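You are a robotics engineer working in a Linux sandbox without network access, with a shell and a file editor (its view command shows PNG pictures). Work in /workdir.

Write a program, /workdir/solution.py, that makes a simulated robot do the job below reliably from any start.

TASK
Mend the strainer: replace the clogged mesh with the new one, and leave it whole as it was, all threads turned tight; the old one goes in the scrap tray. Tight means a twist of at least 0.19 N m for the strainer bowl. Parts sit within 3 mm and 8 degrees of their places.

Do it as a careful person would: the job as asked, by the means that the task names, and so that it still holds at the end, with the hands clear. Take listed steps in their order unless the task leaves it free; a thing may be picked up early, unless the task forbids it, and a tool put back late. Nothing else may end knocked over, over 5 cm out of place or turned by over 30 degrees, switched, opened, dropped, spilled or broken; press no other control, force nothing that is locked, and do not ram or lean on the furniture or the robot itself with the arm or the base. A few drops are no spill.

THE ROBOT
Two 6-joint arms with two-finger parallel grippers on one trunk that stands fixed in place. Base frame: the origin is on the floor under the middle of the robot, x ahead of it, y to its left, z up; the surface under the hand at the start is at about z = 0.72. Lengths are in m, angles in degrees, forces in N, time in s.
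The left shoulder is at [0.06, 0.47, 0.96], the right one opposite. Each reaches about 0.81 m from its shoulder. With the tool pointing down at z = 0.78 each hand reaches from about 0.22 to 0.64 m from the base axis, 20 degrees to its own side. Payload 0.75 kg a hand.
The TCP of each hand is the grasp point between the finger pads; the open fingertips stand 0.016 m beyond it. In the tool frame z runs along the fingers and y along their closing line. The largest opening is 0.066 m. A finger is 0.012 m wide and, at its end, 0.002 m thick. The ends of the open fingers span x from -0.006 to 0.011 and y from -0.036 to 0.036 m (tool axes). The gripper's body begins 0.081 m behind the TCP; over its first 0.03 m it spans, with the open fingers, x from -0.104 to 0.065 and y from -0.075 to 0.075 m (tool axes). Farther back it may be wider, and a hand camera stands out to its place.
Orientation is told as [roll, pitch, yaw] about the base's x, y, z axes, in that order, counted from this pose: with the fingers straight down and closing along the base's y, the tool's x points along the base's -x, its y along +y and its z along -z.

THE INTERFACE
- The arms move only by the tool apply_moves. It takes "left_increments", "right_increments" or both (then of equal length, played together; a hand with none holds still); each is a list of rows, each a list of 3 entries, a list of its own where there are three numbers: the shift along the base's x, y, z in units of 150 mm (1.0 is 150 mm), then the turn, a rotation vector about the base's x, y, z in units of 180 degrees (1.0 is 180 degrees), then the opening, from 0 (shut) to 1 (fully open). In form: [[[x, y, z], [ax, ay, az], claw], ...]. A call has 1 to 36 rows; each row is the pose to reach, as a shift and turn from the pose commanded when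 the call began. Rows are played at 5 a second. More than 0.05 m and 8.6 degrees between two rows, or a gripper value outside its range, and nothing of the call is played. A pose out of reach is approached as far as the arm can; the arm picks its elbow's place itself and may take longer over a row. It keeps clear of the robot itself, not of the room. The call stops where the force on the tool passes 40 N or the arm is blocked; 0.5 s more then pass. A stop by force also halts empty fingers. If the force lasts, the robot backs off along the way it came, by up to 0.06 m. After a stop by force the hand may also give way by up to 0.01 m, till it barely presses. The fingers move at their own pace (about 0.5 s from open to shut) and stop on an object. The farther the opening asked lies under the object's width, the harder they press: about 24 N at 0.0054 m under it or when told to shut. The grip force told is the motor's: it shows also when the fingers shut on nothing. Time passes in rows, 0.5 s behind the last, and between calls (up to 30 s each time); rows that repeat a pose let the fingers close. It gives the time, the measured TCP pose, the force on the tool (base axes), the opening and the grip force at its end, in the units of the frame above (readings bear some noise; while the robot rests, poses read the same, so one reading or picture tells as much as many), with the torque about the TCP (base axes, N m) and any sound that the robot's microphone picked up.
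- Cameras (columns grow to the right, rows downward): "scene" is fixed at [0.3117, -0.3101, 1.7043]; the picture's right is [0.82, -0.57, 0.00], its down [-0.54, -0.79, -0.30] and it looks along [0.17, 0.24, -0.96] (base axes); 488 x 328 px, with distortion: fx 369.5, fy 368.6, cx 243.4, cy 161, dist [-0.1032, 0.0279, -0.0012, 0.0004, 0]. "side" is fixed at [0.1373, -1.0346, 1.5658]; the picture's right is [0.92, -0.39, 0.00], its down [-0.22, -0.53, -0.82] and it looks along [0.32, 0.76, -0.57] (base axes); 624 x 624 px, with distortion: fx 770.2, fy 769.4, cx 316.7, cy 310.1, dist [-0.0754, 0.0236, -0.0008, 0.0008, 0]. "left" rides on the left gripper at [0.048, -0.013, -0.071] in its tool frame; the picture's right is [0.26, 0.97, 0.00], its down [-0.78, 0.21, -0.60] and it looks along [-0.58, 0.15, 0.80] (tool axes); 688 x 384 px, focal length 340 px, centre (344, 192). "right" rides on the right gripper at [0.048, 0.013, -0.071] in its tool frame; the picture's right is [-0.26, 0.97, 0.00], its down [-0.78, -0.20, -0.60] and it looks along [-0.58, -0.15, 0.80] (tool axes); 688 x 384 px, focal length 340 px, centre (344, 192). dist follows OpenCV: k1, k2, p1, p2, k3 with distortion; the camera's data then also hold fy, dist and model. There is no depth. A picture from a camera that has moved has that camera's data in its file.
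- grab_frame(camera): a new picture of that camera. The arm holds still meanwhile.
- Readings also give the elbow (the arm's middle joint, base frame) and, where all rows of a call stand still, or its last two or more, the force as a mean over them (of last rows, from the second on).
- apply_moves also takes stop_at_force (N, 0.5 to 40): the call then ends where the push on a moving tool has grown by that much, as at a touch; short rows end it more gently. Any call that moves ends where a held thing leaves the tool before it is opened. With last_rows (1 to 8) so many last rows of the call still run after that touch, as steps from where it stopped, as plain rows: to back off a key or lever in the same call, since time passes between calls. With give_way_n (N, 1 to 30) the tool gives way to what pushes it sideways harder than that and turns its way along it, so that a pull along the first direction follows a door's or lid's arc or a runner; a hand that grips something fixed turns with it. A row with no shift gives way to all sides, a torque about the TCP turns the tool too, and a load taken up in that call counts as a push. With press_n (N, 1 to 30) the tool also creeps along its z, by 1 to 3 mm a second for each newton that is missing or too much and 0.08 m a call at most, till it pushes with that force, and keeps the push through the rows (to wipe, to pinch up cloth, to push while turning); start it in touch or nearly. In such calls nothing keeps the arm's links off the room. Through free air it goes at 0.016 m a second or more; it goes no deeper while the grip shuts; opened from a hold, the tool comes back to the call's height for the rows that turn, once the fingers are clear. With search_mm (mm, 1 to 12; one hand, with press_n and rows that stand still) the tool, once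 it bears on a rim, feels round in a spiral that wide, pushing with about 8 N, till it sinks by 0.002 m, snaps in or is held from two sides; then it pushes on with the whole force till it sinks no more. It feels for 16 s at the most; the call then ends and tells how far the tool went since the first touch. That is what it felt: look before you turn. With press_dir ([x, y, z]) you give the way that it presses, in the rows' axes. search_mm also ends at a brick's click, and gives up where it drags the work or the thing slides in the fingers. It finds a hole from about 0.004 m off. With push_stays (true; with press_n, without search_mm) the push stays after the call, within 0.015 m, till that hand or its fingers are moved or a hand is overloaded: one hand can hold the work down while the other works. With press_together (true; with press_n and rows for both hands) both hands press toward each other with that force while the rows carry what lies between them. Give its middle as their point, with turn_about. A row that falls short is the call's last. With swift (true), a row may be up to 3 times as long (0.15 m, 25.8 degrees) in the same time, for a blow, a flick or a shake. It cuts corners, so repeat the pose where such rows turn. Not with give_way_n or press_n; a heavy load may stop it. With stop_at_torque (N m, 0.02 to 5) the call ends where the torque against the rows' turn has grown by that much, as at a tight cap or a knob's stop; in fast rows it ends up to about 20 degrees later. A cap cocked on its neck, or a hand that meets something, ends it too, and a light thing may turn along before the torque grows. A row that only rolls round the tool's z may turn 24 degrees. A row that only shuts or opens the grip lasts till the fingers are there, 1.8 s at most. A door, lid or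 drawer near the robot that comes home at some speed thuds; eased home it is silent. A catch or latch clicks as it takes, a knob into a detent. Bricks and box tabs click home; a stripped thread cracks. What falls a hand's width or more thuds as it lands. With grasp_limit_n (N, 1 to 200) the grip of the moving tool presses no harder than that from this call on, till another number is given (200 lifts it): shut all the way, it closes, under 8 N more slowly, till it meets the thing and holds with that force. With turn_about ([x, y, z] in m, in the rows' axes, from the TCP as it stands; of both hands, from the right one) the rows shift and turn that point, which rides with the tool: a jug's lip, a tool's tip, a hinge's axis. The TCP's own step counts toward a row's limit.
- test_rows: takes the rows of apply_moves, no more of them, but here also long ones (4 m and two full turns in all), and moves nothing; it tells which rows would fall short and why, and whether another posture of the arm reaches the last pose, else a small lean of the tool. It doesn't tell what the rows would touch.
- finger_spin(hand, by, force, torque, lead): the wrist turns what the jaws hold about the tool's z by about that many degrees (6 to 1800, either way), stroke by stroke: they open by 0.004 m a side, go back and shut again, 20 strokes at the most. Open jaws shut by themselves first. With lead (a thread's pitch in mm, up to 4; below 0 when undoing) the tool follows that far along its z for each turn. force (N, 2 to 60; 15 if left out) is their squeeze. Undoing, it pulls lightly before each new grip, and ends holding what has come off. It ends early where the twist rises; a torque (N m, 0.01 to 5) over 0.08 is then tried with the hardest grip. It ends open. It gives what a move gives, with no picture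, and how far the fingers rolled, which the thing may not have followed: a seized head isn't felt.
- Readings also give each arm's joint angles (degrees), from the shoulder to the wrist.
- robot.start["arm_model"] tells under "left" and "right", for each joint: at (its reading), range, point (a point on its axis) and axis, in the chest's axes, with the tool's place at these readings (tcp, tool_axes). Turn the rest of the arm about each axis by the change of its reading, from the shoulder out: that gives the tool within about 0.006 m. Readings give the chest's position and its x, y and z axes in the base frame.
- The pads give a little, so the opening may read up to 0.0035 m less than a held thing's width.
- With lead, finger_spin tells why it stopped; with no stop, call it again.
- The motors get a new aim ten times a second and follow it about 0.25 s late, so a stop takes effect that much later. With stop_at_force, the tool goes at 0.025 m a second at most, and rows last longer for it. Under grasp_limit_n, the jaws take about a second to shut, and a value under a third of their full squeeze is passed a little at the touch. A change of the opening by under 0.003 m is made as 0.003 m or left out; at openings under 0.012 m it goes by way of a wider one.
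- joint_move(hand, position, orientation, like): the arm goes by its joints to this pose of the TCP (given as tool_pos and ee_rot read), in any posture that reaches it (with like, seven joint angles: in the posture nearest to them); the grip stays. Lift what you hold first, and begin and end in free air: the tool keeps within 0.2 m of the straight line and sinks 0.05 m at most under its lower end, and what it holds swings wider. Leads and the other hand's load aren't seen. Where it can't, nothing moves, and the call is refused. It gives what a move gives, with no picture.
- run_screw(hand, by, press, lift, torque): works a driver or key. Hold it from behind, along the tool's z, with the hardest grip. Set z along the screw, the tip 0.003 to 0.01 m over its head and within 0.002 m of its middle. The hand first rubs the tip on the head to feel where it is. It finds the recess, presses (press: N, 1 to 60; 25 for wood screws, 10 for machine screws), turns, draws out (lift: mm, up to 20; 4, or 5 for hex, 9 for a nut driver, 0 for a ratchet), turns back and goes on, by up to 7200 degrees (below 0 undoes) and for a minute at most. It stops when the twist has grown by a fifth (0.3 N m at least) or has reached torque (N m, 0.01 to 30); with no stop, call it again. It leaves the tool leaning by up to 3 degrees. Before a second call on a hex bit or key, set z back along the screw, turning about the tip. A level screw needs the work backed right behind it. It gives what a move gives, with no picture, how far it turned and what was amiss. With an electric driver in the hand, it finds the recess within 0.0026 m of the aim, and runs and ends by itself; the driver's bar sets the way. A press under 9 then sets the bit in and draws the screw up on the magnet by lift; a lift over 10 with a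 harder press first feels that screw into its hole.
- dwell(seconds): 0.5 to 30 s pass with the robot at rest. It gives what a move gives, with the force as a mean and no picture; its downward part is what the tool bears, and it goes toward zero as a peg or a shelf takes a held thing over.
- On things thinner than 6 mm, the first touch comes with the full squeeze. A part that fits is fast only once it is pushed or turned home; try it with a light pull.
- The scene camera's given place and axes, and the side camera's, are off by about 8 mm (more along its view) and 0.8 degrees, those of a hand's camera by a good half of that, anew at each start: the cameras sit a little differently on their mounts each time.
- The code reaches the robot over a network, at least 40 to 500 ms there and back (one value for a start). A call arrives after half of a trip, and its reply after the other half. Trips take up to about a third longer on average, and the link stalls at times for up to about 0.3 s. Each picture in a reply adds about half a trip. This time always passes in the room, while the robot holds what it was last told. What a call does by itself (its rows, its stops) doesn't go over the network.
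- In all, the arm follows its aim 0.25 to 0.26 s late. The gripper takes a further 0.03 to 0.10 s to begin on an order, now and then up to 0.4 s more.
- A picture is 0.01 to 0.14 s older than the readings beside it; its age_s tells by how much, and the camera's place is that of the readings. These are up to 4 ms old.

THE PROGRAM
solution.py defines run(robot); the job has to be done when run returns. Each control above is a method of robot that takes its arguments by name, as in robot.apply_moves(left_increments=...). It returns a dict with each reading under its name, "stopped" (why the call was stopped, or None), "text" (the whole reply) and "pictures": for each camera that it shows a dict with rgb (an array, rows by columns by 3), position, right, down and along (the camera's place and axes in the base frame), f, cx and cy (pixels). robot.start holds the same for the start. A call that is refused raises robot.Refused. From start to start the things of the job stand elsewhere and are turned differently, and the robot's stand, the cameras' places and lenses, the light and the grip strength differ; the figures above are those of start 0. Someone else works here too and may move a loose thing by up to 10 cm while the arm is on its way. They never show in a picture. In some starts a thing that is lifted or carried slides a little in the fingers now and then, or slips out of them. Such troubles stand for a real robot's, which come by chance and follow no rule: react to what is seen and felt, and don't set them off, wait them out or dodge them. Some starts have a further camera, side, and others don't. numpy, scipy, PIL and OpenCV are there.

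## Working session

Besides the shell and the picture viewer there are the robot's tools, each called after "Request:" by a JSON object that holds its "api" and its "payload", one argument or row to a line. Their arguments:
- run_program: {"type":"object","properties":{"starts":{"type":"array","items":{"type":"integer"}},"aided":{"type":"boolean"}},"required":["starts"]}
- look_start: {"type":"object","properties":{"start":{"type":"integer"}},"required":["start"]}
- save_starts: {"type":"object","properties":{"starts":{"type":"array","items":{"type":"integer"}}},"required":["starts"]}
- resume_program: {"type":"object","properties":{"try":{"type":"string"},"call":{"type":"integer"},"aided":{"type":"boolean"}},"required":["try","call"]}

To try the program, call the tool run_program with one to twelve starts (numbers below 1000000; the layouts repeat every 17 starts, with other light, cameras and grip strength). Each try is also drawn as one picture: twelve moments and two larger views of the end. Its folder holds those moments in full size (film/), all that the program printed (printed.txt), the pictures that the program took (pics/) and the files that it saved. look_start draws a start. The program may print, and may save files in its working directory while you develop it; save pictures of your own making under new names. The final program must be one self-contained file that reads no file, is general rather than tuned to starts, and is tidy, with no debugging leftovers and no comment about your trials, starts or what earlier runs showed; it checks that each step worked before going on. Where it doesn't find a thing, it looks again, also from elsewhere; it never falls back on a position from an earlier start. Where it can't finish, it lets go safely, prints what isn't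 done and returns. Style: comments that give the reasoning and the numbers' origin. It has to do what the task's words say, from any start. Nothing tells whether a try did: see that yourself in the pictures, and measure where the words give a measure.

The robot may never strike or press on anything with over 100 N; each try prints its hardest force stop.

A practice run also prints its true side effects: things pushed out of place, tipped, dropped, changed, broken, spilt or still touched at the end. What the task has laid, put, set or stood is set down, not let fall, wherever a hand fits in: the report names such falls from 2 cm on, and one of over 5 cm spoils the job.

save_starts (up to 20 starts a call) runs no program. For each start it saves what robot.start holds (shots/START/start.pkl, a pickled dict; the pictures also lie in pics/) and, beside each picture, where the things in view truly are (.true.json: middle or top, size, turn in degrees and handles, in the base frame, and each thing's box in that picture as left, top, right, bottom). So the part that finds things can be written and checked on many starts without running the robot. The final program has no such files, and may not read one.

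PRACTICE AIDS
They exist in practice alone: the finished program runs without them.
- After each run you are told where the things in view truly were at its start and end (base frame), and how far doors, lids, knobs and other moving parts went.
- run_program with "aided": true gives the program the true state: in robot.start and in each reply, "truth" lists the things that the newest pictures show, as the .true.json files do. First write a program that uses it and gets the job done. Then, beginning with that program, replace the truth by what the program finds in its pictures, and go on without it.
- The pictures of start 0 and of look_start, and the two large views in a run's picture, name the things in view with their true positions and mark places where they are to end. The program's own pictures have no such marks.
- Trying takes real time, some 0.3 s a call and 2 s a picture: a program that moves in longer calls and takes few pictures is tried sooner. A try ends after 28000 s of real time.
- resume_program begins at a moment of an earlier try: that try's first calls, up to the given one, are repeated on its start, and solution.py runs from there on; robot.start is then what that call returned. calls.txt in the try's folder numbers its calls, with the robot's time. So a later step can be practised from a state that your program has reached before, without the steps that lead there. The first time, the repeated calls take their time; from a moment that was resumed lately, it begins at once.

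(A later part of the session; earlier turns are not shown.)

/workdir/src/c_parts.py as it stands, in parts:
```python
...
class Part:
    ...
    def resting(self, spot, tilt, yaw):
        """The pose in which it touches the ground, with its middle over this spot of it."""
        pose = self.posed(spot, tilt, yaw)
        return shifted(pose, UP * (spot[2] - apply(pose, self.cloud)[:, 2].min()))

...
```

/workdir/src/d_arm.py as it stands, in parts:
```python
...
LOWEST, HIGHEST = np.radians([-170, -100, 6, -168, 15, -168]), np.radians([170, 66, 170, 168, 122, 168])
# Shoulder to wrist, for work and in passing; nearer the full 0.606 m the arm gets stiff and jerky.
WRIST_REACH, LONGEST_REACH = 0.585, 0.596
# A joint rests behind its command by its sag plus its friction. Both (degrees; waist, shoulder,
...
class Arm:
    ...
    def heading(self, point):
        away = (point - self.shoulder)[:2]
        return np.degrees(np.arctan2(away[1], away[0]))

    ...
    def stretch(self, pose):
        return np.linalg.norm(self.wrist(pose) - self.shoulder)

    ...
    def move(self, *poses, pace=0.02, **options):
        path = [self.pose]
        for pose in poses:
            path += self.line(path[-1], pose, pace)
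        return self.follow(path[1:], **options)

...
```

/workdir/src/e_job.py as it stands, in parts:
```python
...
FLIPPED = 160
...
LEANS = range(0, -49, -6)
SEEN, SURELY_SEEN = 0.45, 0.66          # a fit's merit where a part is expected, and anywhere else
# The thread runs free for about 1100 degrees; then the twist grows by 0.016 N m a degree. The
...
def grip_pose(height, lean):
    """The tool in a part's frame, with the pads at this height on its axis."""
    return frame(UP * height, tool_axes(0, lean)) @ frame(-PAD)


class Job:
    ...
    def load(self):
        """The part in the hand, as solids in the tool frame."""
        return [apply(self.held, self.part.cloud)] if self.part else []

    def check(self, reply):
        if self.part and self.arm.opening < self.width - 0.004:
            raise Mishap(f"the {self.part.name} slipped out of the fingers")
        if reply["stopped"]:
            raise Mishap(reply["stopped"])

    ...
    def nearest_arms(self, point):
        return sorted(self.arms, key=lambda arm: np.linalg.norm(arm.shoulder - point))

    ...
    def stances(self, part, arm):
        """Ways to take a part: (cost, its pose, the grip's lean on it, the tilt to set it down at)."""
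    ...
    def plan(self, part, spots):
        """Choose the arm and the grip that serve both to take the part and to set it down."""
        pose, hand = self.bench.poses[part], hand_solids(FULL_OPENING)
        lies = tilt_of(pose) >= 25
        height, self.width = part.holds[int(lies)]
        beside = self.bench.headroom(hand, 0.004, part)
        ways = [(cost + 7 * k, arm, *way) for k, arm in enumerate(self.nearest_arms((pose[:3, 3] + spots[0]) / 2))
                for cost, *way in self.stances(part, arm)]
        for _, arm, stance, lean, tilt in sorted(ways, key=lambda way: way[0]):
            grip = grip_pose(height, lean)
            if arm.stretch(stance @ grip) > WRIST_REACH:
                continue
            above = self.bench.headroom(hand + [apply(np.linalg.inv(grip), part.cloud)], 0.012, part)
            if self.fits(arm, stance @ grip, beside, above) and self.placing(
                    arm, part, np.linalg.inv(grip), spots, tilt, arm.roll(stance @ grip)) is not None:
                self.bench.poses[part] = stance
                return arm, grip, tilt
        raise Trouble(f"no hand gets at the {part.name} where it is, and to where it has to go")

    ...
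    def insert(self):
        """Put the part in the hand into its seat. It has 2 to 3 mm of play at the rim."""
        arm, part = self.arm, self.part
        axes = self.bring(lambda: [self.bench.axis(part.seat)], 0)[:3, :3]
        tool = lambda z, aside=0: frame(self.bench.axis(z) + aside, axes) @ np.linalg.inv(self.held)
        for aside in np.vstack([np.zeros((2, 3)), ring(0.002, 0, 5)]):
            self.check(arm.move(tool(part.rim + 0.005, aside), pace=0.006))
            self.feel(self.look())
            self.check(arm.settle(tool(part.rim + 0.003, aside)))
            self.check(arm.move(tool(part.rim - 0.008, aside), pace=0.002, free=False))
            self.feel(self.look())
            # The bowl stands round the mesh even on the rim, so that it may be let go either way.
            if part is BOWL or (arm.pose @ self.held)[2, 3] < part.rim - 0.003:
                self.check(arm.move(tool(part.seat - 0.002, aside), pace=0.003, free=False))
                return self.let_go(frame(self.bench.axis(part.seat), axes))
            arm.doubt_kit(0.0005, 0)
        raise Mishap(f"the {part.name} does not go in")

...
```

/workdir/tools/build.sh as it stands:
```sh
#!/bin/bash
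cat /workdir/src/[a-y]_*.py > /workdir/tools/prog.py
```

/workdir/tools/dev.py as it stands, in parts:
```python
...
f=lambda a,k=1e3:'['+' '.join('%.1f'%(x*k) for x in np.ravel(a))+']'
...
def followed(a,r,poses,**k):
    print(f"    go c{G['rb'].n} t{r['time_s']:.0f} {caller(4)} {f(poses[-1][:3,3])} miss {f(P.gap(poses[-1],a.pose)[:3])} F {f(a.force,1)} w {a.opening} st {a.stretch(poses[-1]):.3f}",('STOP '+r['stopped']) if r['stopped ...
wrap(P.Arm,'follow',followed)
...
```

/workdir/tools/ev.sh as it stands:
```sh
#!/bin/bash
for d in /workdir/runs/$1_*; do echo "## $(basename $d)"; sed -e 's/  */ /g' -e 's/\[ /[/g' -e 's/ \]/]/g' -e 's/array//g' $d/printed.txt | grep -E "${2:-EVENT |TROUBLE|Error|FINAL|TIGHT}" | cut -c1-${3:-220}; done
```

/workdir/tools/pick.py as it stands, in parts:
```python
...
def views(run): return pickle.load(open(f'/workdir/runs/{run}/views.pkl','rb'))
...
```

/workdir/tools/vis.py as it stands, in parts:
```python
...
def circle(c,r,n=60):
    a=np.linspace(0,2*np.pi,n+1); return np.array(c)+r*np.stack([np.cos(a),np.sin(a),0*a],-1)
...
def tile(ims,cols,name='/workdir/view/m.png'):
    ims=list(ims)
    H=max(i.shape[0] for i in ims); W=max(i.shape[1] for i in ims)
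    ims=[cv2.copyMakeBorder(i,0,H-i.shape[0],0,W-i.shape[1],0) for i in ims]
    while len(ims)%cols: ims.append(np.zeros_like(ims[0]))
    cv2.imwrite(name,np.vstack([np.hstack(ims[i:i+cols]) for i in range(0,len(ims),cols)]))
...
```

```bash
cd /workdir; tools/ev.sh 026 '.' 150 | awk '/PLAN new mesh left/{p=1} p{print} /Trying again: the new/{exit}' | cut -c1-140
```

```text
PLAN new mesh left lean 36 roll 155 tilt 0 spot [-0.6 -1.9 782.0]
 go c223 t710 travel [77.7 266.7 824.6] miss [-0.8 1.9 -1.9] F [-2.9 1.8 -1.2] w 0.0661 st 0.436 
look#48 c224 approach left 41/44 ok chg [0.7 -0.7 1.0] stand [-0.6 -1.9] true [-0.0 0.0] -90.0
 track new mesh True 0.69 at [81.4 260.3 766.7] tilt 0 err [-0.6 -0.7 1.7] truetilt 0
 go c225 t714 approach [77.6 266.4 772.5] miss [-0.7 0.0 -1.8] F [-1.6 0.9 -0.9] w 0.0661 st 0.435 
 go c226 t717 settle [77.6 266.4 772.5] miss [0.3 0.6 -0.9] F [2.6 -2.0 -1.0] w 0.0661 st 0.435 
 go c227 t719 settle [77.6 266.4 772.5] miss [-0.7 0.7 -1.2] F [0.8 -0.7 -1.6] w 0.0661 st 0.435 
 go c228 t722 settle [77.6 266.4 772.5] miss [0.9 -0.8 1.1] F [4.4 -2.7 -1.4] w 0.0661 st 0.435 
 go c229 t724 settle [77.6 266.4 772.5] miss [-0.3 0.6 -0.5] F [-0.8 1.3 -0.8] w 0.0661 st 0.435 
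 shut 0.0277
 go c231 t728 take [77.4 266.9 786.2] miss [-0.4 -0.1 -2.3] F [2.9 -1.8 -2.7] w 0.0277 st 0.434 
 go c232 t731 take [77.4 266.9 802.2] miss [-0.4 -0.1 -2.2] F [0.6 0.0 -1.4] w 0.0277 st 0.434 
look#49 c233 take left 19/19 ok chg [0.2 0.4 -0.3] stand [-0.6 -1.9] true [-0.0 0.0] -90.0
 feel new mesh slid 1.5 [0.74, 0.7] at [81.4 260.2 794.7] tilt 0 err [-0.6 -0.8 1.7] truetilt 0
 go c234 t740 bring [-1.9 6.0 851.1] miss [0.9 2.4 -2.8] F [-6.1 9.4 -0.6] w 0.0277 st 0.583 
look#50 c235 bring left 87/87 ok chg [-0.1 -0.9 -1.1] stand [-0.5 -1.9] true [-0.0 0.0] -90.0
 feel new mesh slid 0.4 [0.72, 0.68] at [0.4 -0.2 842.2] tilt 1 err [-0.6 -2.2 0.2] truetilt 1
 go c236 t743 insert [-2.0 6.0 840.7] miss [-1.6 -0.3 0.2] F [5.8 -8.1 0.1] w 0.0277 st 0.580 
look#51 c237 insert left 88/88 ok chg [0.5 -0.0 -0.3] stand [-0.5 -1.9] true [-0.0 0.0] -90.0
 feel new mesh slid 0.0 [0.66, 0.64] at [-1.8 -2.2 835.7] tilt 0 err [0.2 -2.2 -0.3] truetilt 0
 go c238 t745 settle [-1.9 5.9 838.8] miss [-0.2 0.6 -0.2] F [1.7 -3.4 -0.9] w 0.0277 st 0.580 
 go c239 t748 insert [-1.9 5.9 827.8] miss [0.5 -0.5 5.6] F [-7.2 9.6 -0.5] w 0.0277 st 0.580 
look#52 c240 insert left 83/84 ok chg [0.4 0.1 -0.0] stand [-0.4 -2.0] true [-0.0 0.0] -90.0
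 feel new mesh slid 0.2 [0.86, 0.76] at [0.4 -2.4 828.3] tilt 0 err [0.4 -2.4 -0.7] truetilt 1
 go c241 t752 insert [-1.8 5.9 840.9] miss [-0.1 2.7 -9.0] F [1.6 -3.4 -2.3] w 0.0277 st 0.580 
look#53 c242 insert left 87/87 ok chg [0.3 0.0 -0.2] stand [-0.3 -2.0] true [-0.0 0.0] -90.0
 feel new mesh slid 1.3 [0.79, 0.81] at [-0.7 2.9 827.0] tilt 1 err [0.3 -0.1 -0.0] truetilt 5
 go c243 t755 settle [-1.1 3.6 838.7] miss [0.3 -1.3 6.8] F [4.5 -7.3 0.3] w 0.0277 st 0.585 
 go c244 t758 settle [-1.1 3.6 838.7] miss [-0.1 -0.2 -2.1] F [5.6 -8.8 0.3] w 0.0277 st 0.585 
 go c245 t760 settle [-1.1 3.6 838.7] miss [-0.8 -0.1 -0.6] F [-4.1 4.3 -1.2] w 0.0277 st 0.585 
 go c246 t762 settle [-1.1 3.6 838.7] miss [-0.2 -0.8 -0.3] F [7.9 -11.6 -1.0] w 0.0277 st 0.585 
 go c247 t765 insert [-1.1 3.6 827.7] miss [0.4 -2.0 7.6] F [1.0 -1.5 1.9] w 0.0277 st 0.585 
look#54 c248 insert left 86/86 ok chg [0.3 0.0 0.1] stand [-0.2 -2.1] true [-0.0 0.0] -90.0
 feel new mesh slid 1.0 [0.76, 0.8] at [1.0 -4.9 830.8] tilt 1 err [1.0 -0.9 -0.2] truetilt 3
 go c249 t768 insert [0.4 4.4 840.6] miss [-0.6 -0.4 -2.0] F [6.6 -10.4 0.2] w 0.0277 st 0.585 
look#55 c250 insert left 87/87 ok chg [0.3 -0.0 -0.1] stand [-0.1 -2.1] true [-0.0 0.0] -90.0
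 feel new mesh slid 2.3 [0.66, 0.68] at [1.6 -3.6 833.6] tilt 2 err [1.6 -1.6 -0.4] truetilt 2
 go c251 t771 settle [0.4 5.3 839.1] miss [-0.3 -1.8 5.5] F [1.6 -1.4 -0.2] w 0.0277 st 0.590 
 go c252 t774 settle [0.4 5.3 839.1] miss [1.8 1.5 -0.9] F [7.9 -12.4 -0.6] w 0.0277 st 0.590 
 go c253 t776 settle [0.4 5.3 839.1] miss [0.6 -0.1 1.1] F [7.2 -11.3 -0.6] w 0.0277 st 0.590 
 go c254 t779 settle [0.4 5.3 839.1] miss [0.3 -1.3 2.6] F [-1.4 1.8 -0.9] w 0.0277 st 0.590 
 go c255 t782 insert [0.4 5.3 828.1] miss [1.2 -1.0 8.1] F [-3.8 5.7 -0.2] w 0.0277 st 0.589 
look#56 c256 insert left 90/90 ok chg [-0.0 0.1 -0.1] stand [-0.1 -2.1] true [-0.0 0.0] -90.0
 feel new mesh slid 0.8 [0.75, 0.75] at [3.2 -3.4 830.9] tilt 1 err [1.2 -2.4 -0.1] truetilt 1
 go c257 t785 insert [-1.0 7.5 841.2] miss [0.6 1.4 -5.5] F [8.6 -13.3 0.0] w 0.0277 st 0.589 
look#57 c258 insert left 88/89 ok chg [-0.0 -0.2 0.2] stand [-0.0 -1.9] true [-0.0 0.0] -90.0
 feel new mesh slid 0.2 [0.88, 0.87] at [1.0 1.1 830.6] tilt 0 err [1.0 -1.9 -0.4] truetilt 1
 go c259 t788 settle [-0.9 7.6 839.2] miss [0.1 -0.3 1.2] F [1.1 -1.3 -0.4] w 0.0277 st 0.588 
 go c260 t790 settle [-0.9 7.6 839.2] miss [0.4 -1.8 6.3] F [-4.7 7.1 -1.1] w 0.0277 st 0.588 
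 go c261 t792 settle [-0.9 7.6 839.2] miss [0.5 -0.6 2.7] F [1.5 -3.6 1.3] w 0.0277 st 0.588 
 go c262 t795 settle [-0.9 7.6 839.2] miss [0.3 -0.2 0.6] F [-5.4 7.7 -2.3] w 0.0277 st 0.588 
 go c263 t798 insert [-0.9 7.6 828.2] miss [-0.2 -1.4 5.7] F [-6.4 9.1 -1.1] w 0.0277 st 0.588 
look#58 c264 insert left 88/89 ok chg [0.3 0.3 -0.1] stand [0.0 -2.0] true [-0.0 0.0] -90.0
 feel new mesh slid 0.2 [0.82, 0.78] at [0.6 -1.1 828.5] tilt 1 err [1.6 -2.1 -0.5] truetilt 1
 go c265 t801 insert [-3.1 6.8 841.2] miss [1.1 0.8 -1.7] F [-5.4 9.3 -2.7] w 0.0277 st 0.589 
look#59 c266 insert left 85/87 ok chg [0.2 0.0 0.2] stand [0.1 -2.0] true [-0.0 0.0] -90.0
 feel new mesh slid 0.4 [0.61, 0.58] at [-0.4 -0.1 834.4] tilt 0 err [1.6 -2.1 -0.6] truetilt 1
 go c267 t804 settle [-3.0 6.9 839.2] miss [0.3 0.4 -1.6] F [1.9 -2.7 -1.5] w 0.0277 st 0.590 
 go c268 t806 settle [-3.0 6.9 839.2] miss [0.8 -0.2 1.9] F [6.4 -9.8 0.5] w 0.0277 st 0.590 
 go c269 t808 settle [-3.0 6.9 839.2] miss [0.3 0.1 0.6] F [0.7 0.2 -1.4] w 0.0277 st 0.590 
 go c270 t811 insert [-3.0 6.9 828.2] miss [0.8 -1.2 8.8] F [-9.3 13.2 0.5] w 0.0277 st 0.589 
look#60 c271 insert left 86/87 ok chg [0.0 -0.1 -0.2] stand [0.1 -2.0] true [-0.0 0.0] -90.0
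 feel new mesh slid 0.3 [0.58, 0.57] at [-0.5 -2.0 831.7] tilt 0 err [1.5 -2.0 -0.3] truetilt 1
 go c272 t814 insert [-3.1 4.6 841.0] miss [0.5 1.0 -2.7] F [3.4 -4.7 -1.5] w 0.0277 st 0.591 
look#61 c273 insert left 88/89 ok chg [0.0 0.0 -0.0] stand [0.1 -2.0] true [-0.0 0.0] -90.0
 feel new mesh slid 0.3 [0.59, 0.59] at [-1.1 -2.1 832.9] tilt 0 err [1.9 -2.1 -0.1] truetilt 1
 go c274 t817 settle [-3.1 4.5 839.3] miss [0.5 0.5 -0.8] F [4.8 -6.6 -0.1] w 0.0277 st 0.591 
 go c275 t819 settle [-3.1 4.5 839.3] miss [0.1 -0.0 -1.7] F [6.1 -9.9 -0.5] w 0.0277 st 0.591 
 go c276 t822 settle [-3.1 4.5 839.3] miss [0.5 -0.4 -0.3] F [7.1 -11.4 -0.4] w 0.0277 st 0.591 
 go c277 t824 insert [-3.1 4.5 828.3] miss [1.7 -2.1 7.8] F [0.4 -0.2 1.2] w 0.0277 st 0.590 
look#62 c278 insert left 89/89 ok chg [-0.0 -0.0 -0.1] stand [0.1 -2.0] true [-0.0 0.0] -90.0
 feel new mesh slid 0.4 [0.91, 0.93] at [0.2 -5.2 830.7] tilt 1 err [2.2 -2.2 -0.3] truetilt 1
 go c279 t828 insert [-0.9 3.7 841.2] miss [2.4 -0.2 2.2] F [6.8 -10.9 0.6] w 0.0277 st 0.592 
look#63 c280 insert left 86/86 ok chg [0.1 0.0 -0.2] stand [0.1 -2.0] true [-0.0 0.0] -90.0
 feel new mesh slid 0.7 [0.6, 0.58] at [3.3 -4.4 838.0] tilt 1 err [2.3 -2.4 -1.0] truetilt 1
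 go c281 t830 settle [-1.0 3.9 839.2] miss [-0.6 -0.2 -0.8] F [2.3 -4.4 -1.4] w 0.0277 st 0.593 
 go c282 t833 settle [-1.0 3.9 839.2] miss [-0.6 -0.7 1.8] F [-7.6 11.3 -1.0] w 0.0277 st 0.593 
 go c283 t835 settle [-1.0 3.9 839.2] miss [1.0 -0.1 2.1] F [7.3 -9.4 0.5] w 0.0277 st 0.593 
 go c284 t837 settle [-1.0 3.9 839.2] miss [0.5 0.5 -0.5] F [-2.1 4.6 -2.2] w 0.0277 st 0.593 
 go c285 t840 insert [-1.0 3.9 828.2] miss [1.4 -0.1 7.5] F [-8.5 13.4 -0.6] w 0.0277 st 0.592 
look#64 c286 insert left 91/91 ok chg [0.1 -0.1 0.3] stand [0.1 -2.0] true [-0.0 0.0] -90.0
 feel new mesh slid 0.8 [0.72, 0.74] at [2.3 -3.9 830.8] tilt 1 err [2.3 -1.9 -0.2] truetilt 1
Trying again: the new mesh does not go in.
```

```bash
cd /workdir; cat tools/vis.py | head -60; ls tools runs/026_start3
```

```text
import numpy as np, cv2, pickle, json, glob
from scipy.spatial.transform import Rotation as Rot
class Cam:
    def __init__(s,pic):
        s.rgb=pic.get('rgb'); s.p=np.array(pic['position'],float)
        M=np.array([pic['right'],pic['down'],pic['along']],float); u,_,v=np.linalg.svd(M); s.M=u@v
        s.f=np.array([pic['f'],pic.get('fy',pic['f'])]); s.c=np.array([pic['cx'],pic['cy']]); s.dist=np.array(pic.get('dist',np.zeros(5)),float)
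    def project(s,P):
        q=(np.asarray(P,float)-s.p)@s.M.T; z=np.maximum(q[...,2:],1e-3); n=q[...,:2]/z
        if s.dist.any():
            k1,k2,p1,p2,k3=s.dist; x,y=n[...,0],n[...,1]; r=x*x+y*y; g=1+k1*r+k2*r*r+k3*r**3
            n=np.stack([x*g+2*p1*x*y+p2*(r+2*x*x),y*g+p1*(r+2*y*y)+2*p2*x*y],-1)
        return n*s.f+s.c
    def ray(s,px):
        n=(np.asarray(px,float)-s.c)/s.f
        if s.dist.any(): n=cv2.undistortPoints(n.reshape(-1,1,2),np.eye(3),s.dist).reshape(n.shape)
        d=np.concatenate([n,np.ones(n.shape[:-1]+(1,))],-1)@s.M
        return d/np.linalg.norm(d,axis=-1,keepdims=True)
    def on(s,px,z):
        d=s.ray(px); return s.p+d*((z-s.p[2])/d[...,2:])
def circle(c,r,n=60):
    a=np.linspace(0,2*np.pi,n+1); return np.array(c)+r*np.stack([np.cos(a),np.sin(a),0*a],-1)
def rect(c,hx,hy,n=20):
    C=np.array([[-hx,-hy,0],[hx,-hy,0],[hx,hy,0],[-hx,hy,0],[-hx,-hy,0]])+c
    return np.vstack([np.linspace(C[i],C[i+1],n) for i in range(4)])
def draw(im,cam,P,sc=1,col=(0,255,0)):
    ok=((P-cam.p)@cam.M[2])>0.01
    q=(cam.project(P)+0.5)*sc-0.5
    for i in range(len(q)-1):
        if ok[i] and ok[i+1] and np.abs(q[i:i+2]).max()<2e4: cv2.line(im,tuple((q[i]*16).astype(int)),tuple((q[i+1]*16).astype(int)),col,1,cv2.LINE_AA,4)
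def big(cam,sc): return cv2.resize(cam.rgb[:,:,::-1],None,fx=sc,fy=sc,interpolation=cv2.INTER_CUBIC)
def tile(ims,cols,name='/workdir/view/m.png'):
    ims=list(ims)
    H=max(i.shape[0] for i in ims); W=max(i.shape[1] for i in ims)
    ims=[cv2.copyMakeBorder(i,0,H-i.shape[0],0,W-i.shape[1],0) for i in ims]
    while len(ims)%cols: ims.append(np.zeros_like(ims[0]))
    cv2.imwrite(name,np.vstack([np.hstack(ims[i:i+cols]) for i in range(0,len(ims),cols)]))
def truth(s):
    T={}
    for f in glob.glob(f'/workdir/shots/{s}/pics/*.true.json'):
        for t in json.load(open(f))['things']:
            if 'centre' in t: T[t['name']]=np.array(t['centre'])
    return T
def start(s): return pickle.load(open(f'/workdir/shots/{s}/start.pkl','rb'))
runs/026_start3:
bare.pkl
calls.txt
film
film.png
log.pkl
pics
printed.txt
solution.py
views.pkl

tools:
__pycache__
aided1.py
build.sh
col.py
dev.py
devlog.py
efit.py
ev.sh
exp.py
fing.py
kin.py
last.sh
miss.py
mont.py
ov.py
pick.py
prog.py
pt.py
summ.py
tile.py
vis.py
vw.py
```

```bash
cd /workdir; cat tools/vw.py; cat tools/devlog.py
```

```text
import sys; sys.path.insert(0,'/workdir/tools')
from vis import *
V=pickle.load(open(f'/workdir/runs/{sys.argv[1]}/views.pkl','rb')); sc=float(sys.argv[2]); cols=int(sys.argv[3])
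ims=[]
for i in sys.argv[4:]:
    im=cv2.resize(V[int(i)]['picture']['rgb'][:,:,::-1],None,fx=sc,fy=sc,interpolation=cv2.INTER_CUBIC if sc>=1 else cv2.INTER_AREA); cv2.putText(im,i,(5,20),0,.6,(0,255,255),2); ims.append(im)
tile(ims,cols)
import pickle, numpy as np, time
np.set_printoptions(precision=2,suppress=True,linewidth=200)
LOG=[]
class Logged:
    def __init__(s,robot): s.r=robot; s.start=robot.start; s.Refused=robot.Refused; s.n=0; s.truth={}; s.note(robot.start)
    def note(s,r):
        for t in r.get('truth',[]) or []:
            if 'centre' in t: s.truth[t['name']]=t
    def __getattr__(s,k):
        f=getattr(s.r,k)
        def g(**kw):
            r=f(**kw); s.n+=1; s.note(r); LOG.append((k,kw,{a:b for a,b in r.items() if a!='pictures'})); return r
        return g
    def tr(s,*names):
        return {n:(s.truth[n]['centre'],s.truth[n]['yaw'],s.truth[n]['tilt']) for n in names}
```

```bash
cd /workdir; cat > tools/vw.py <<'E'
# usage: vw.py run scale cols idx...   (fits drawn: green found, red not)
import sys; sys.path.insert(0,'/workdir/tools')
from vis import *
d=glob.glob(f'/workdir/runs/{sys.argv[1]}*')[0]
V=pickle.load(open(d+'/views.pkl','rb')); sc=float(sys.argv[2]); cols=int(sys.argv[3])
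ims=[]
for i in sys.argv[4:]:
    v=V[int(i)]; rgb=cv2.imdecode(v['picture']['rgb'],1)
    im=cv2.resize(np.ascontiguousarray(rgb[:,:,::-1]),None,fx=sc,fy=sc,interpolation=cv2.INTER_CUBIC if sc>=1 else cv2.INTER_AREA)
    t=i+' '+v['tag']
    for name,pose,merit,dbg in v['fits'][-1:]:
        t+=f' {name} {merit:.2f}'
        if dbg is not None:
            for p,w in zip(*dbg): cv2.circle(im,tuple(((p+.5)*sc).astype(int)),2,(0,255,0) if w>.25 else (0,0,255),-1)
    cv2.putText(im,t,(5,20),0,.6,(0,255,255),2); ims.append(im)
tile(ims,cols)
E
python3 tools/vw.py 026 1 2 6 8 19 32 36 37
```

```text
(no output)
```

View /workdir/view/m.png

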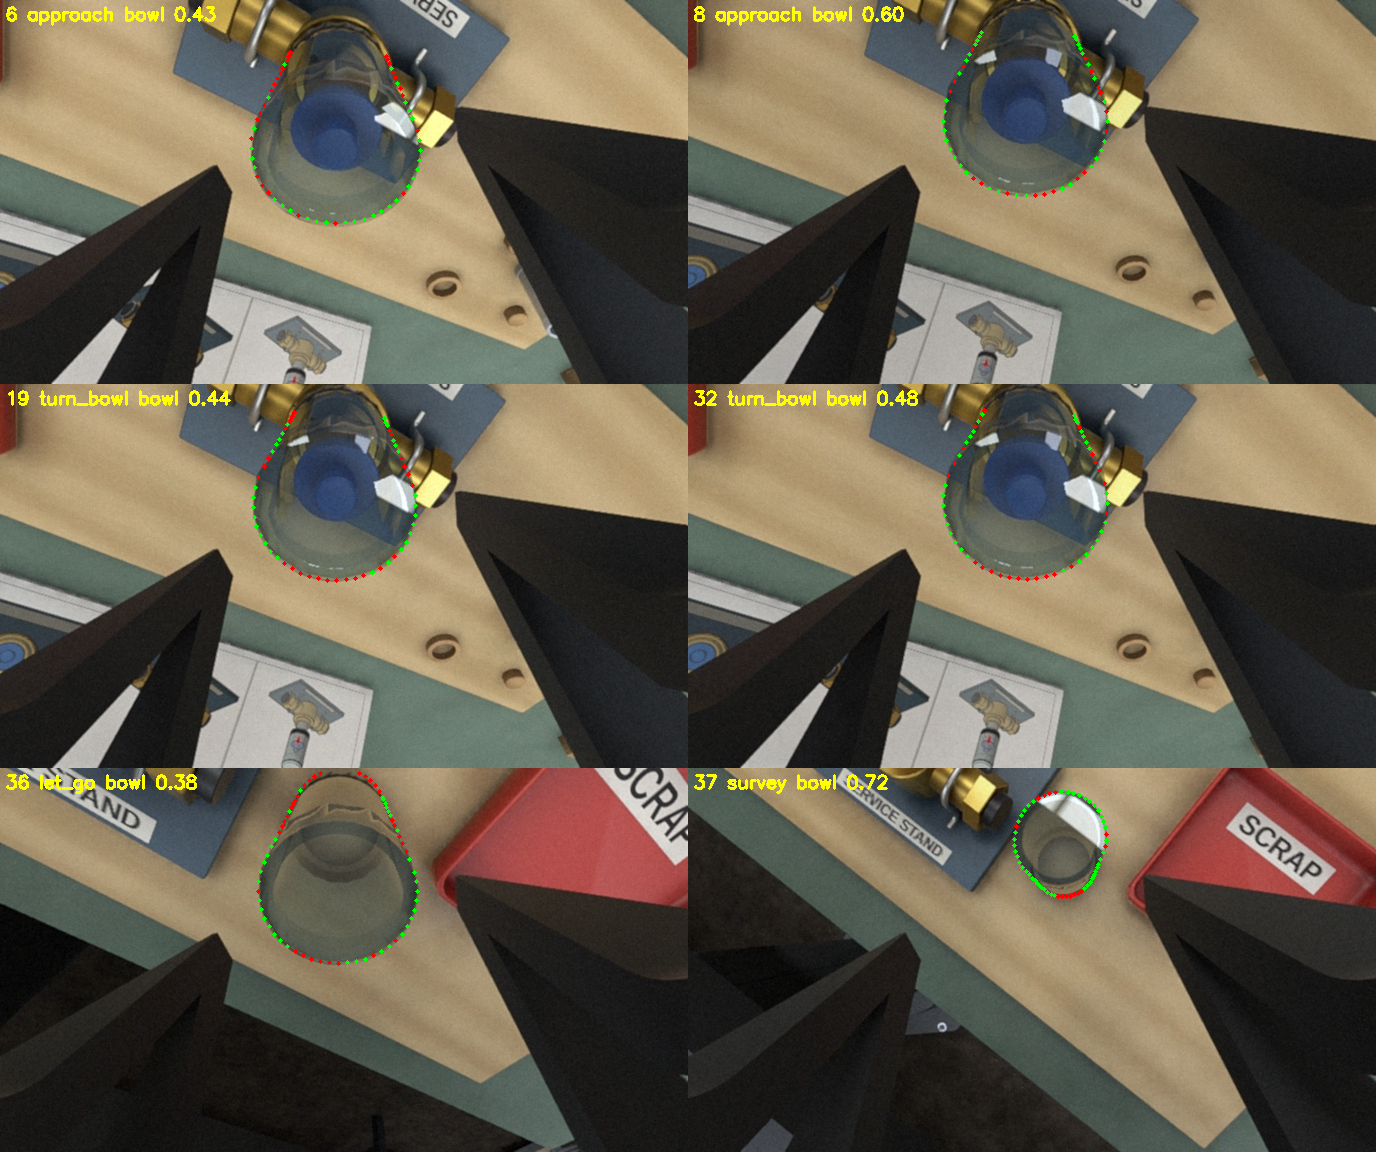

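```bash
cd /workdir; cp -r src old/src_ctx4; python3 - <<'E'
import re
p='src/e_job.py'; s=open(p).read()
s=s.replace("SEEN, SURELY_SEEN = 0.45, 0.66","SEEN, SURELY_SEEN = 0.3, 0.6")
s=s.replace("""        ways = [(cost + 7 * k, arm, *way) for k, arm in enumerate(self.nearest_arms((pose[:3, 3] + spots[0]) / 2))
                for cost, *way in self.stances(part, arm)]
        for _, arm, stance, lean, tilt in sorted(ways, key=lambda way: way[0]):
            grip = grip_pose(height, lean)
            if arm.stretch(stance @ grip) > WRIST_REACH:
""","""        ways = []
        for rank, arm in enumerate(self.nearest_arms((pose[:3, 3] + spots[0]) / 2)):
            for cost, stance, lean, tilt in self.stances(part, arm):
                grip = grip_pose(height, lean)
                goal = part.resting(spots[0], tilt, arm.heading(spots[0]) + FLIPPED * arm.side)
                # A millimetre of stretch past the easy reach counts as much as a degree of lean.
                strain = sum(max(0, arm.stretch(end @ grip) - EASY_REACH) for end in (stance, goal))
                ways.append((cost + 7 * rank + 1000 * min(strain, 0.05), arm, stance, grip, tilt))
        for _, arm, stance, grip, tilt in sorted(ways, key=lambda way: way[0]):
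            if arm.stretch(stance @ grip) > WRIST_REACH:
""")
s=s.replace("""            self.check(arm.move(tool(part.rim - 0.008, aside), pace=0.002, free=False))
""","""            # Friction may leave the hand 0.008 m short; on the rim, the soft arm presses with 4 N.
            self.check(arm.move(tool(part.rim - 0.015, aside), pace=0.002, free=False))
""")
open(p,'w').write(s)
p='src/d_arm.py'; s=open(p).read()
s=s.replace("""# Shoulder to wrist, for work and in passing; nearer the full 0.606 m the arm gets stiff and jerky.
WRIST_REACH, LONGEST_REACH = 0.585, 0.596""","""# Shoulder to wrist: at ease, at most for work, and in passing. Toward the full 0.606 m the arm
# gets stiff and jerky.
EASY_REACH, WRIST_REACH, LONGEST_REACH = 0.555, 0.585, 0.596""")
open(p,'w').write(s)
p='tools/dev.py'; s=open(p).read()
s=s.replace("""st {a.stretch(poses[-1]):.3f}",""","""st {a.stretch(poses[-1]):.3f} lag {f(np.degrees(a.aim-a.angles)[:3],1)}",""")
open(p,'w').write(s)
E
tools/build.sh; python3 -c "import sys; sys.path.insert(0,'tools'); import prog"
```

```text
(no output)
```

Request:
{"api": "run_program", "payload": {
  "starts": [136,145,146,137,138,143],
  "aided": true
}}

```text
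start 136: the program ran to its end; ended at 726 s after 283 calls; force stops 0; side effects: none; picture: runs/027_start136/film.png
truly, at the start (base frame, m): new mesh middle [0.463, 0.127, 0.765], turned 154.0 degrees; mesh plug middle [0.513, -0.08, 0.852], turned -90.0 degrees; strainer bowl middle [0.513, -0.08, 0.831], turned -90.0 degrees; clogged mesh middle [0.513, -0.08, 0.815], turned -90.0 degrees; scrap tray top [0.583, -0.33, 0.736], turned -90.0 degrees; strainer stand middle [0.513, -0.08, 0.765], turned -90.0 degrees; strainer kit board middle [0.553, -0.08, 0.732], turned -90.0 degrees
truly, at the end (base frame, m): new mesh middle [0.516, -0.077, 0.815], turned 144.0 degrees; mesh plug middle [0.627, -0.21, 0.744], turned -76.0 degrees; strainer bowl middle [0.516, -0.208, 0.776], turned 130.0 degrees; clogged mesh middle [0.586, -0.325, 0.769], turned -116.0 degrees; scrap tray top [0.584, -0.329, 0.736], turned -90.0 degrees; scrap tray middle [0.584, -0.329, 0.744], turned -90.0 degrees; red thermometer middle [0.648, 0.496, 0.743], turned -90.0 degrees; blue valve cap middle [0.633, 0.565, 0.735], turned -90.0 degrees; blue thermometer middle [0.648, 0.424, 0.743], turned -90.0 degrees; blue valve cap middle [0.633, 0.63, 0.735], turned -90.0 degrees

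start 145: the program ran to its end; ended at 1458 s after 572 calls; force stops 0; side effects: none; picture: runs/027_start145/film.png
truly, at the start (base frame, m): new mesh middle [0.449, 0.17, 0.765], turned 36.0 degrees; mesh plug middle [0.463, -0.03, 0.852], turned -90.0 degrees; strainer bowl middle [0.463, -0.03, 0.831], turned -90.0 degrees; clogged mesh middle [0.463, -0.03, 0.815], turned -90.0 degrees; scrap tray top [0.533, -0.28, 0.736], turned -90.0 degrees; scrap tray middle [0.533, -0.28, 0.744], turned -90.0 degrees; strainer stand middle [0.463, -0.03, 0.765], turned -90.0 degrees; strainer kit board middle [0.503, -0.03, 0.732], turned -90.0 degrees
truly, at the end (base frame, m): new mesh middle [0.45, 0.171, 0.765], turned 36.0 degrees; mesh plug middle [0.563, -0.16, 0.744], turned -46.0 degrees; strainer bowl middle [0.465, -0.159, 0.776], turned 138.0 degrees; clogged mesh middle [0.628, -0.27, 0.765], turned 25.0 degrees; scrap tray top [0.534, -0.279, 0.736], turned -90.0 degrees; blue thermometer middle [0.598, 0.474, 0.743], turned -90.0 degrees; red thermometer middle [0.598, 0.546, 0.743], turned -90.0 degrees; blue valve cap middle [0.583, 0.615, 0.735], turned -90.0 degrees; scrap tray middle [0.534, -0.279, 0.744], turned -90.0 degrees; square parts block middle [0.629, 0.51, 0.733], turned -90.0 degrees; blue valve cap middle [0.583, 0.68, 0.735], turned -90.0 degrees; air vent middle [0.66, 0.474, 0.762], turned -90.0 degrees; air vent middle [0.66, 0.546, 0.762], turned -90.0 degrees; blue valve cap middle [0.648, 0.615, 0.735], turned -90.0 degrees

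start 146: the program ran to its end; ended at 1015 s after 399 calls; force stops 0; side effects: none; picture: runs/027_start146/film.png
truly, at the start (base frame, m): new mesh middle [0.547, 0.312, 0.765], turned -143.0 degrees; mesh plug middle [0.463, 0.07, 0.852], turned -90.0 degrees; strainer bowl middle [0.463, 0.07, 0.831], turned -90.0 degrees; clogged mesh middle [0.463, 0.07, 0.815], turned -90.0 degrees; scrap tray top [0.533, -0.18, 0.736], turned -90.0 degrees; strainer stand middle [0.463, 0.07, 0.765], turned -90.0 degrees; strainer kit board middle [0.503, 0.07, 0.732], turned -90.0 degrees; scrap tray middle [0.533, -0.18, 0.744], turned -90.0 degrees
truly, at the end (base frame, m): new mesh middle [0.462, 0.071, 0.815], turned -171.0 degrees; mesh plug middle [0.462, 0.071, 0.852], turned -91.0 degrees; strainer bowl middle [0.462, 0.071, 0.831], turned 125.0 degrees; clogged mesh middle [0.534, -0.178, 0.769], turned -112.0 degrees; scrap tray top [0.533, -0.18, 0.736], turned -90.0 degrees; blue thermometer middle [0.598, 0.574, 0.743], turned -90.0 degrees; red thermometer middle [0.598, 0.646, 0.743], turned -90.0 degrees; air vent middle [0.66, 0.574, 0.762], turned -90.0 degrees; square parts block middle [0.629, 0.61, 0.733], turned -90.0 degrees; blue valve cap middle [0.583, 0.715, 0.735], turned -90.0 degrees; air vent middle [0.66, 0.646, 0.762], turned -90.0 degrees

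start 137: the program ran to its end; ended at 954 s after 333 calls; force stops 0; side effects: none; picture: runs/027_start137/film.png
truly, at the start (base frame, m): new mesh middle [0.405, 0.122, 0.765], turned -11.0 degrees; mesh plug middle [0.413, -0.03, 0.852], turned -90.0 degrees; strainer bowl middle [0.413, -0.03, 0.831], turned -90.0 degrees; clogged mesh middle [0.413, -0.03, 0.815], turned -90.0 degrees; scrap tray top [0.483, -0.28, 0.736], turned -90.0 degrees; strainer stand middle [0.413, -0.03, 0.765], turned -90.0 degrees; strainer kit board middle [0.453, -0.03, 0.732], turned -90.0 degrees; scrap tray middle [0.483, -0.28, 0.744], turned -90.0 degrees
truly, at the end (base frame, m): new mesh middle [0.412, -0.031, 0.815], turned -23.0 degrees; mesh plug middle [0.412, -0.032, 0.852], turned 40.0 degrees; strainer bowl middle [0.412, -0.031, 0.831], turned -49.0 degrees; clogged mesh middle [0.483, -0.276, 0.769], turned -118.0 degrees; scrap tray top [0.483, -0.28, 0.736], turned -90.0 degrees; blue thermometer middle [0.548, 0.474, 0.743], turned -90.0 degrees; red thermometer middle [0.548, 0.546, 0.743], turned -90.0 degrees; blue valve cap middle [0.533, 0.615, 0.735], turned -90.0 degrees; square parts block middle [0.579, 0.51, 0.733], turned -90.0 degrees; scrap tray middle [0.483, -0.28, 0.744], turned -90.0 degrees; air vent middle [0.61, 0.474, 0.762], turned -90.0 degrees; air vent middle [0.61, 0.546, 0.762], turned -90.0 degrees; blue valve cap middle [0.533, 0.68, 0.735], turned -90.0 degrees; blue valve cap middle [0.598, 0.615, 0.735], turned -90.0 degrees; blue valve cap middle [0.598, 0.68, 0.735], turned -90.0 degrees

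start 138: the program ran to its end; ended at 847 s after 311 calls; force stops 0; side effects: none; picture: runs/027_start138/film.png
truly, at the start (base frame, m): new mesh middle [0.553, 0.086, 0.765], turned 95.0 degrees; mesh plug middle [0.463, -0.08, 0.852], turned -90.0 degrees; strainer bowl middle [0.463, -0.08, 0.831], turned -90.0 degrees; clogged mesh middle [0.463, -0.08, 0.815], turned -90.0 degrees; scrap tray top [0.533, -0.33, 0.736], turned -90.0 degrees; scrap tray middle [0.533, -0.33, 0.744], turned -90.0 degrees; strainer stand middle [0.463, -0.08, 0.765], turned -90.0 degrees; strainer kit board middle [0.503, -0.08, 0.732], turned -90.0 degrees
truly, at the end (base frame, m): new mesh middle [0.464, -0.079, 0.815], turned 80.0 degrees; mesh plug middle [0.464, -0.079, 0.852], turned -90.0 degrees; strainer bowl middle [0.463, -0.079, 0.831], turned -31.0 degrees; clogged mesh middle [0.532, -0.328, 0.769], turned -118.0 degrees; scrap tray top [0.533, -0.33, 0.736], turned -90.0 degrees; scrap tray middle [0.533, -0.33, 0.744], turned -90.0 degrees; red thermometer middle [0.598, 0.496, 0.743], turned -90.0 degrees; blue valve cap middle [0.583, 0.565, 0.735], turned -90.0 degrees; blue thermometer middle [0.598, 0.424, 0.743], turned -90.0 degrees; blue valve cap middle [0.583, 0.63, 0.735], turned -90.0 degrees; square parts block middle [0.629, 0.46, 0.733], turned -90.0 degrees; air vent middle [0.66, 0.496, 0.762], turned -90.0 degrees; air vent middle [0.66, 0.424, 0.762], turned -90.0 degrees; blue valve cap middle [0.648, 0.565, 0.735], turned -90.0 degrees

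start 143: the program ran to its end; ended at 867 s after 310 calls; force stops 0; side effects: none; picture: runs/027_start143/film.png
truly, at the start (base frame, m): new mesh middle [0.438, 0.099, 0.765], turned -122.0 degrees; mesh plug middle [0.413, -0.13, 0.852], turned -90.0 degrees; strainer bowl middle [0.413, -0.13, 0.831], turned -90.0 degrees; clogged mesh middle [0.413, -0.13, 0.815], turned -90.0 degrees; scrap tray top [0.483, -0.38, 0.736], turned -90.0 degrees; scrap tray middle [0.483, -0.38, 0.744], turned -90.0 degrees; strainer stand middle [0.413, -0.13, 0.765], turned -90.0 degrees; strainer kit board middle [0.453, -0.13, 0.732], turned -90.0 degrees
truly, at the end (base frame, m): new mesh middle [0.413, -0.13, 0.815], turned -137.0 degrees; mesh plug middle [0.413, -0.13, 0.852], turned -90.0 degrees; strainer bowl middle [0.413, -0.13, 0.831], turned -46.0 degrees; clogged mesh middle [0.483, -0.382, 0.769], turned -123.0 degrees; scrap tray top [0.483, -0.38, 0.736], turned -90.0 degrees; scrap tray middle [0.483, -0.38, 0.744], turned -90.0 degrees; blue valve cap middle [0.533, 0.515, 0.735], turned -90.0 degrees; red thermometer middle [0.548, 0.446, 0.743], turned -90.0 degrees; blue valve cap middle [0.533, 0.58, 0.735], turned -90.0 degrees; blue thermometer middle [0.548, 0.374, 0.743], turned -90.0 degrees; air vent middle [0.61, 0.446, 0.762], turned -90.0 degrees; blue valve cap middle [0.598, 0.515, 0.735], turned -90.0 degrees; square parts block middle [0.579, 0.41, 0.733], turned -90.0 degrees; blue valve cap middle [0.598, 0.58, 0.735], turned -90.0 degrees; air vent middle [0.61, 0.374, 0.762], turned -90.0 degrees; red handle middle [0.661, 0.555, 0.73], turned -94.0 degrees
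```

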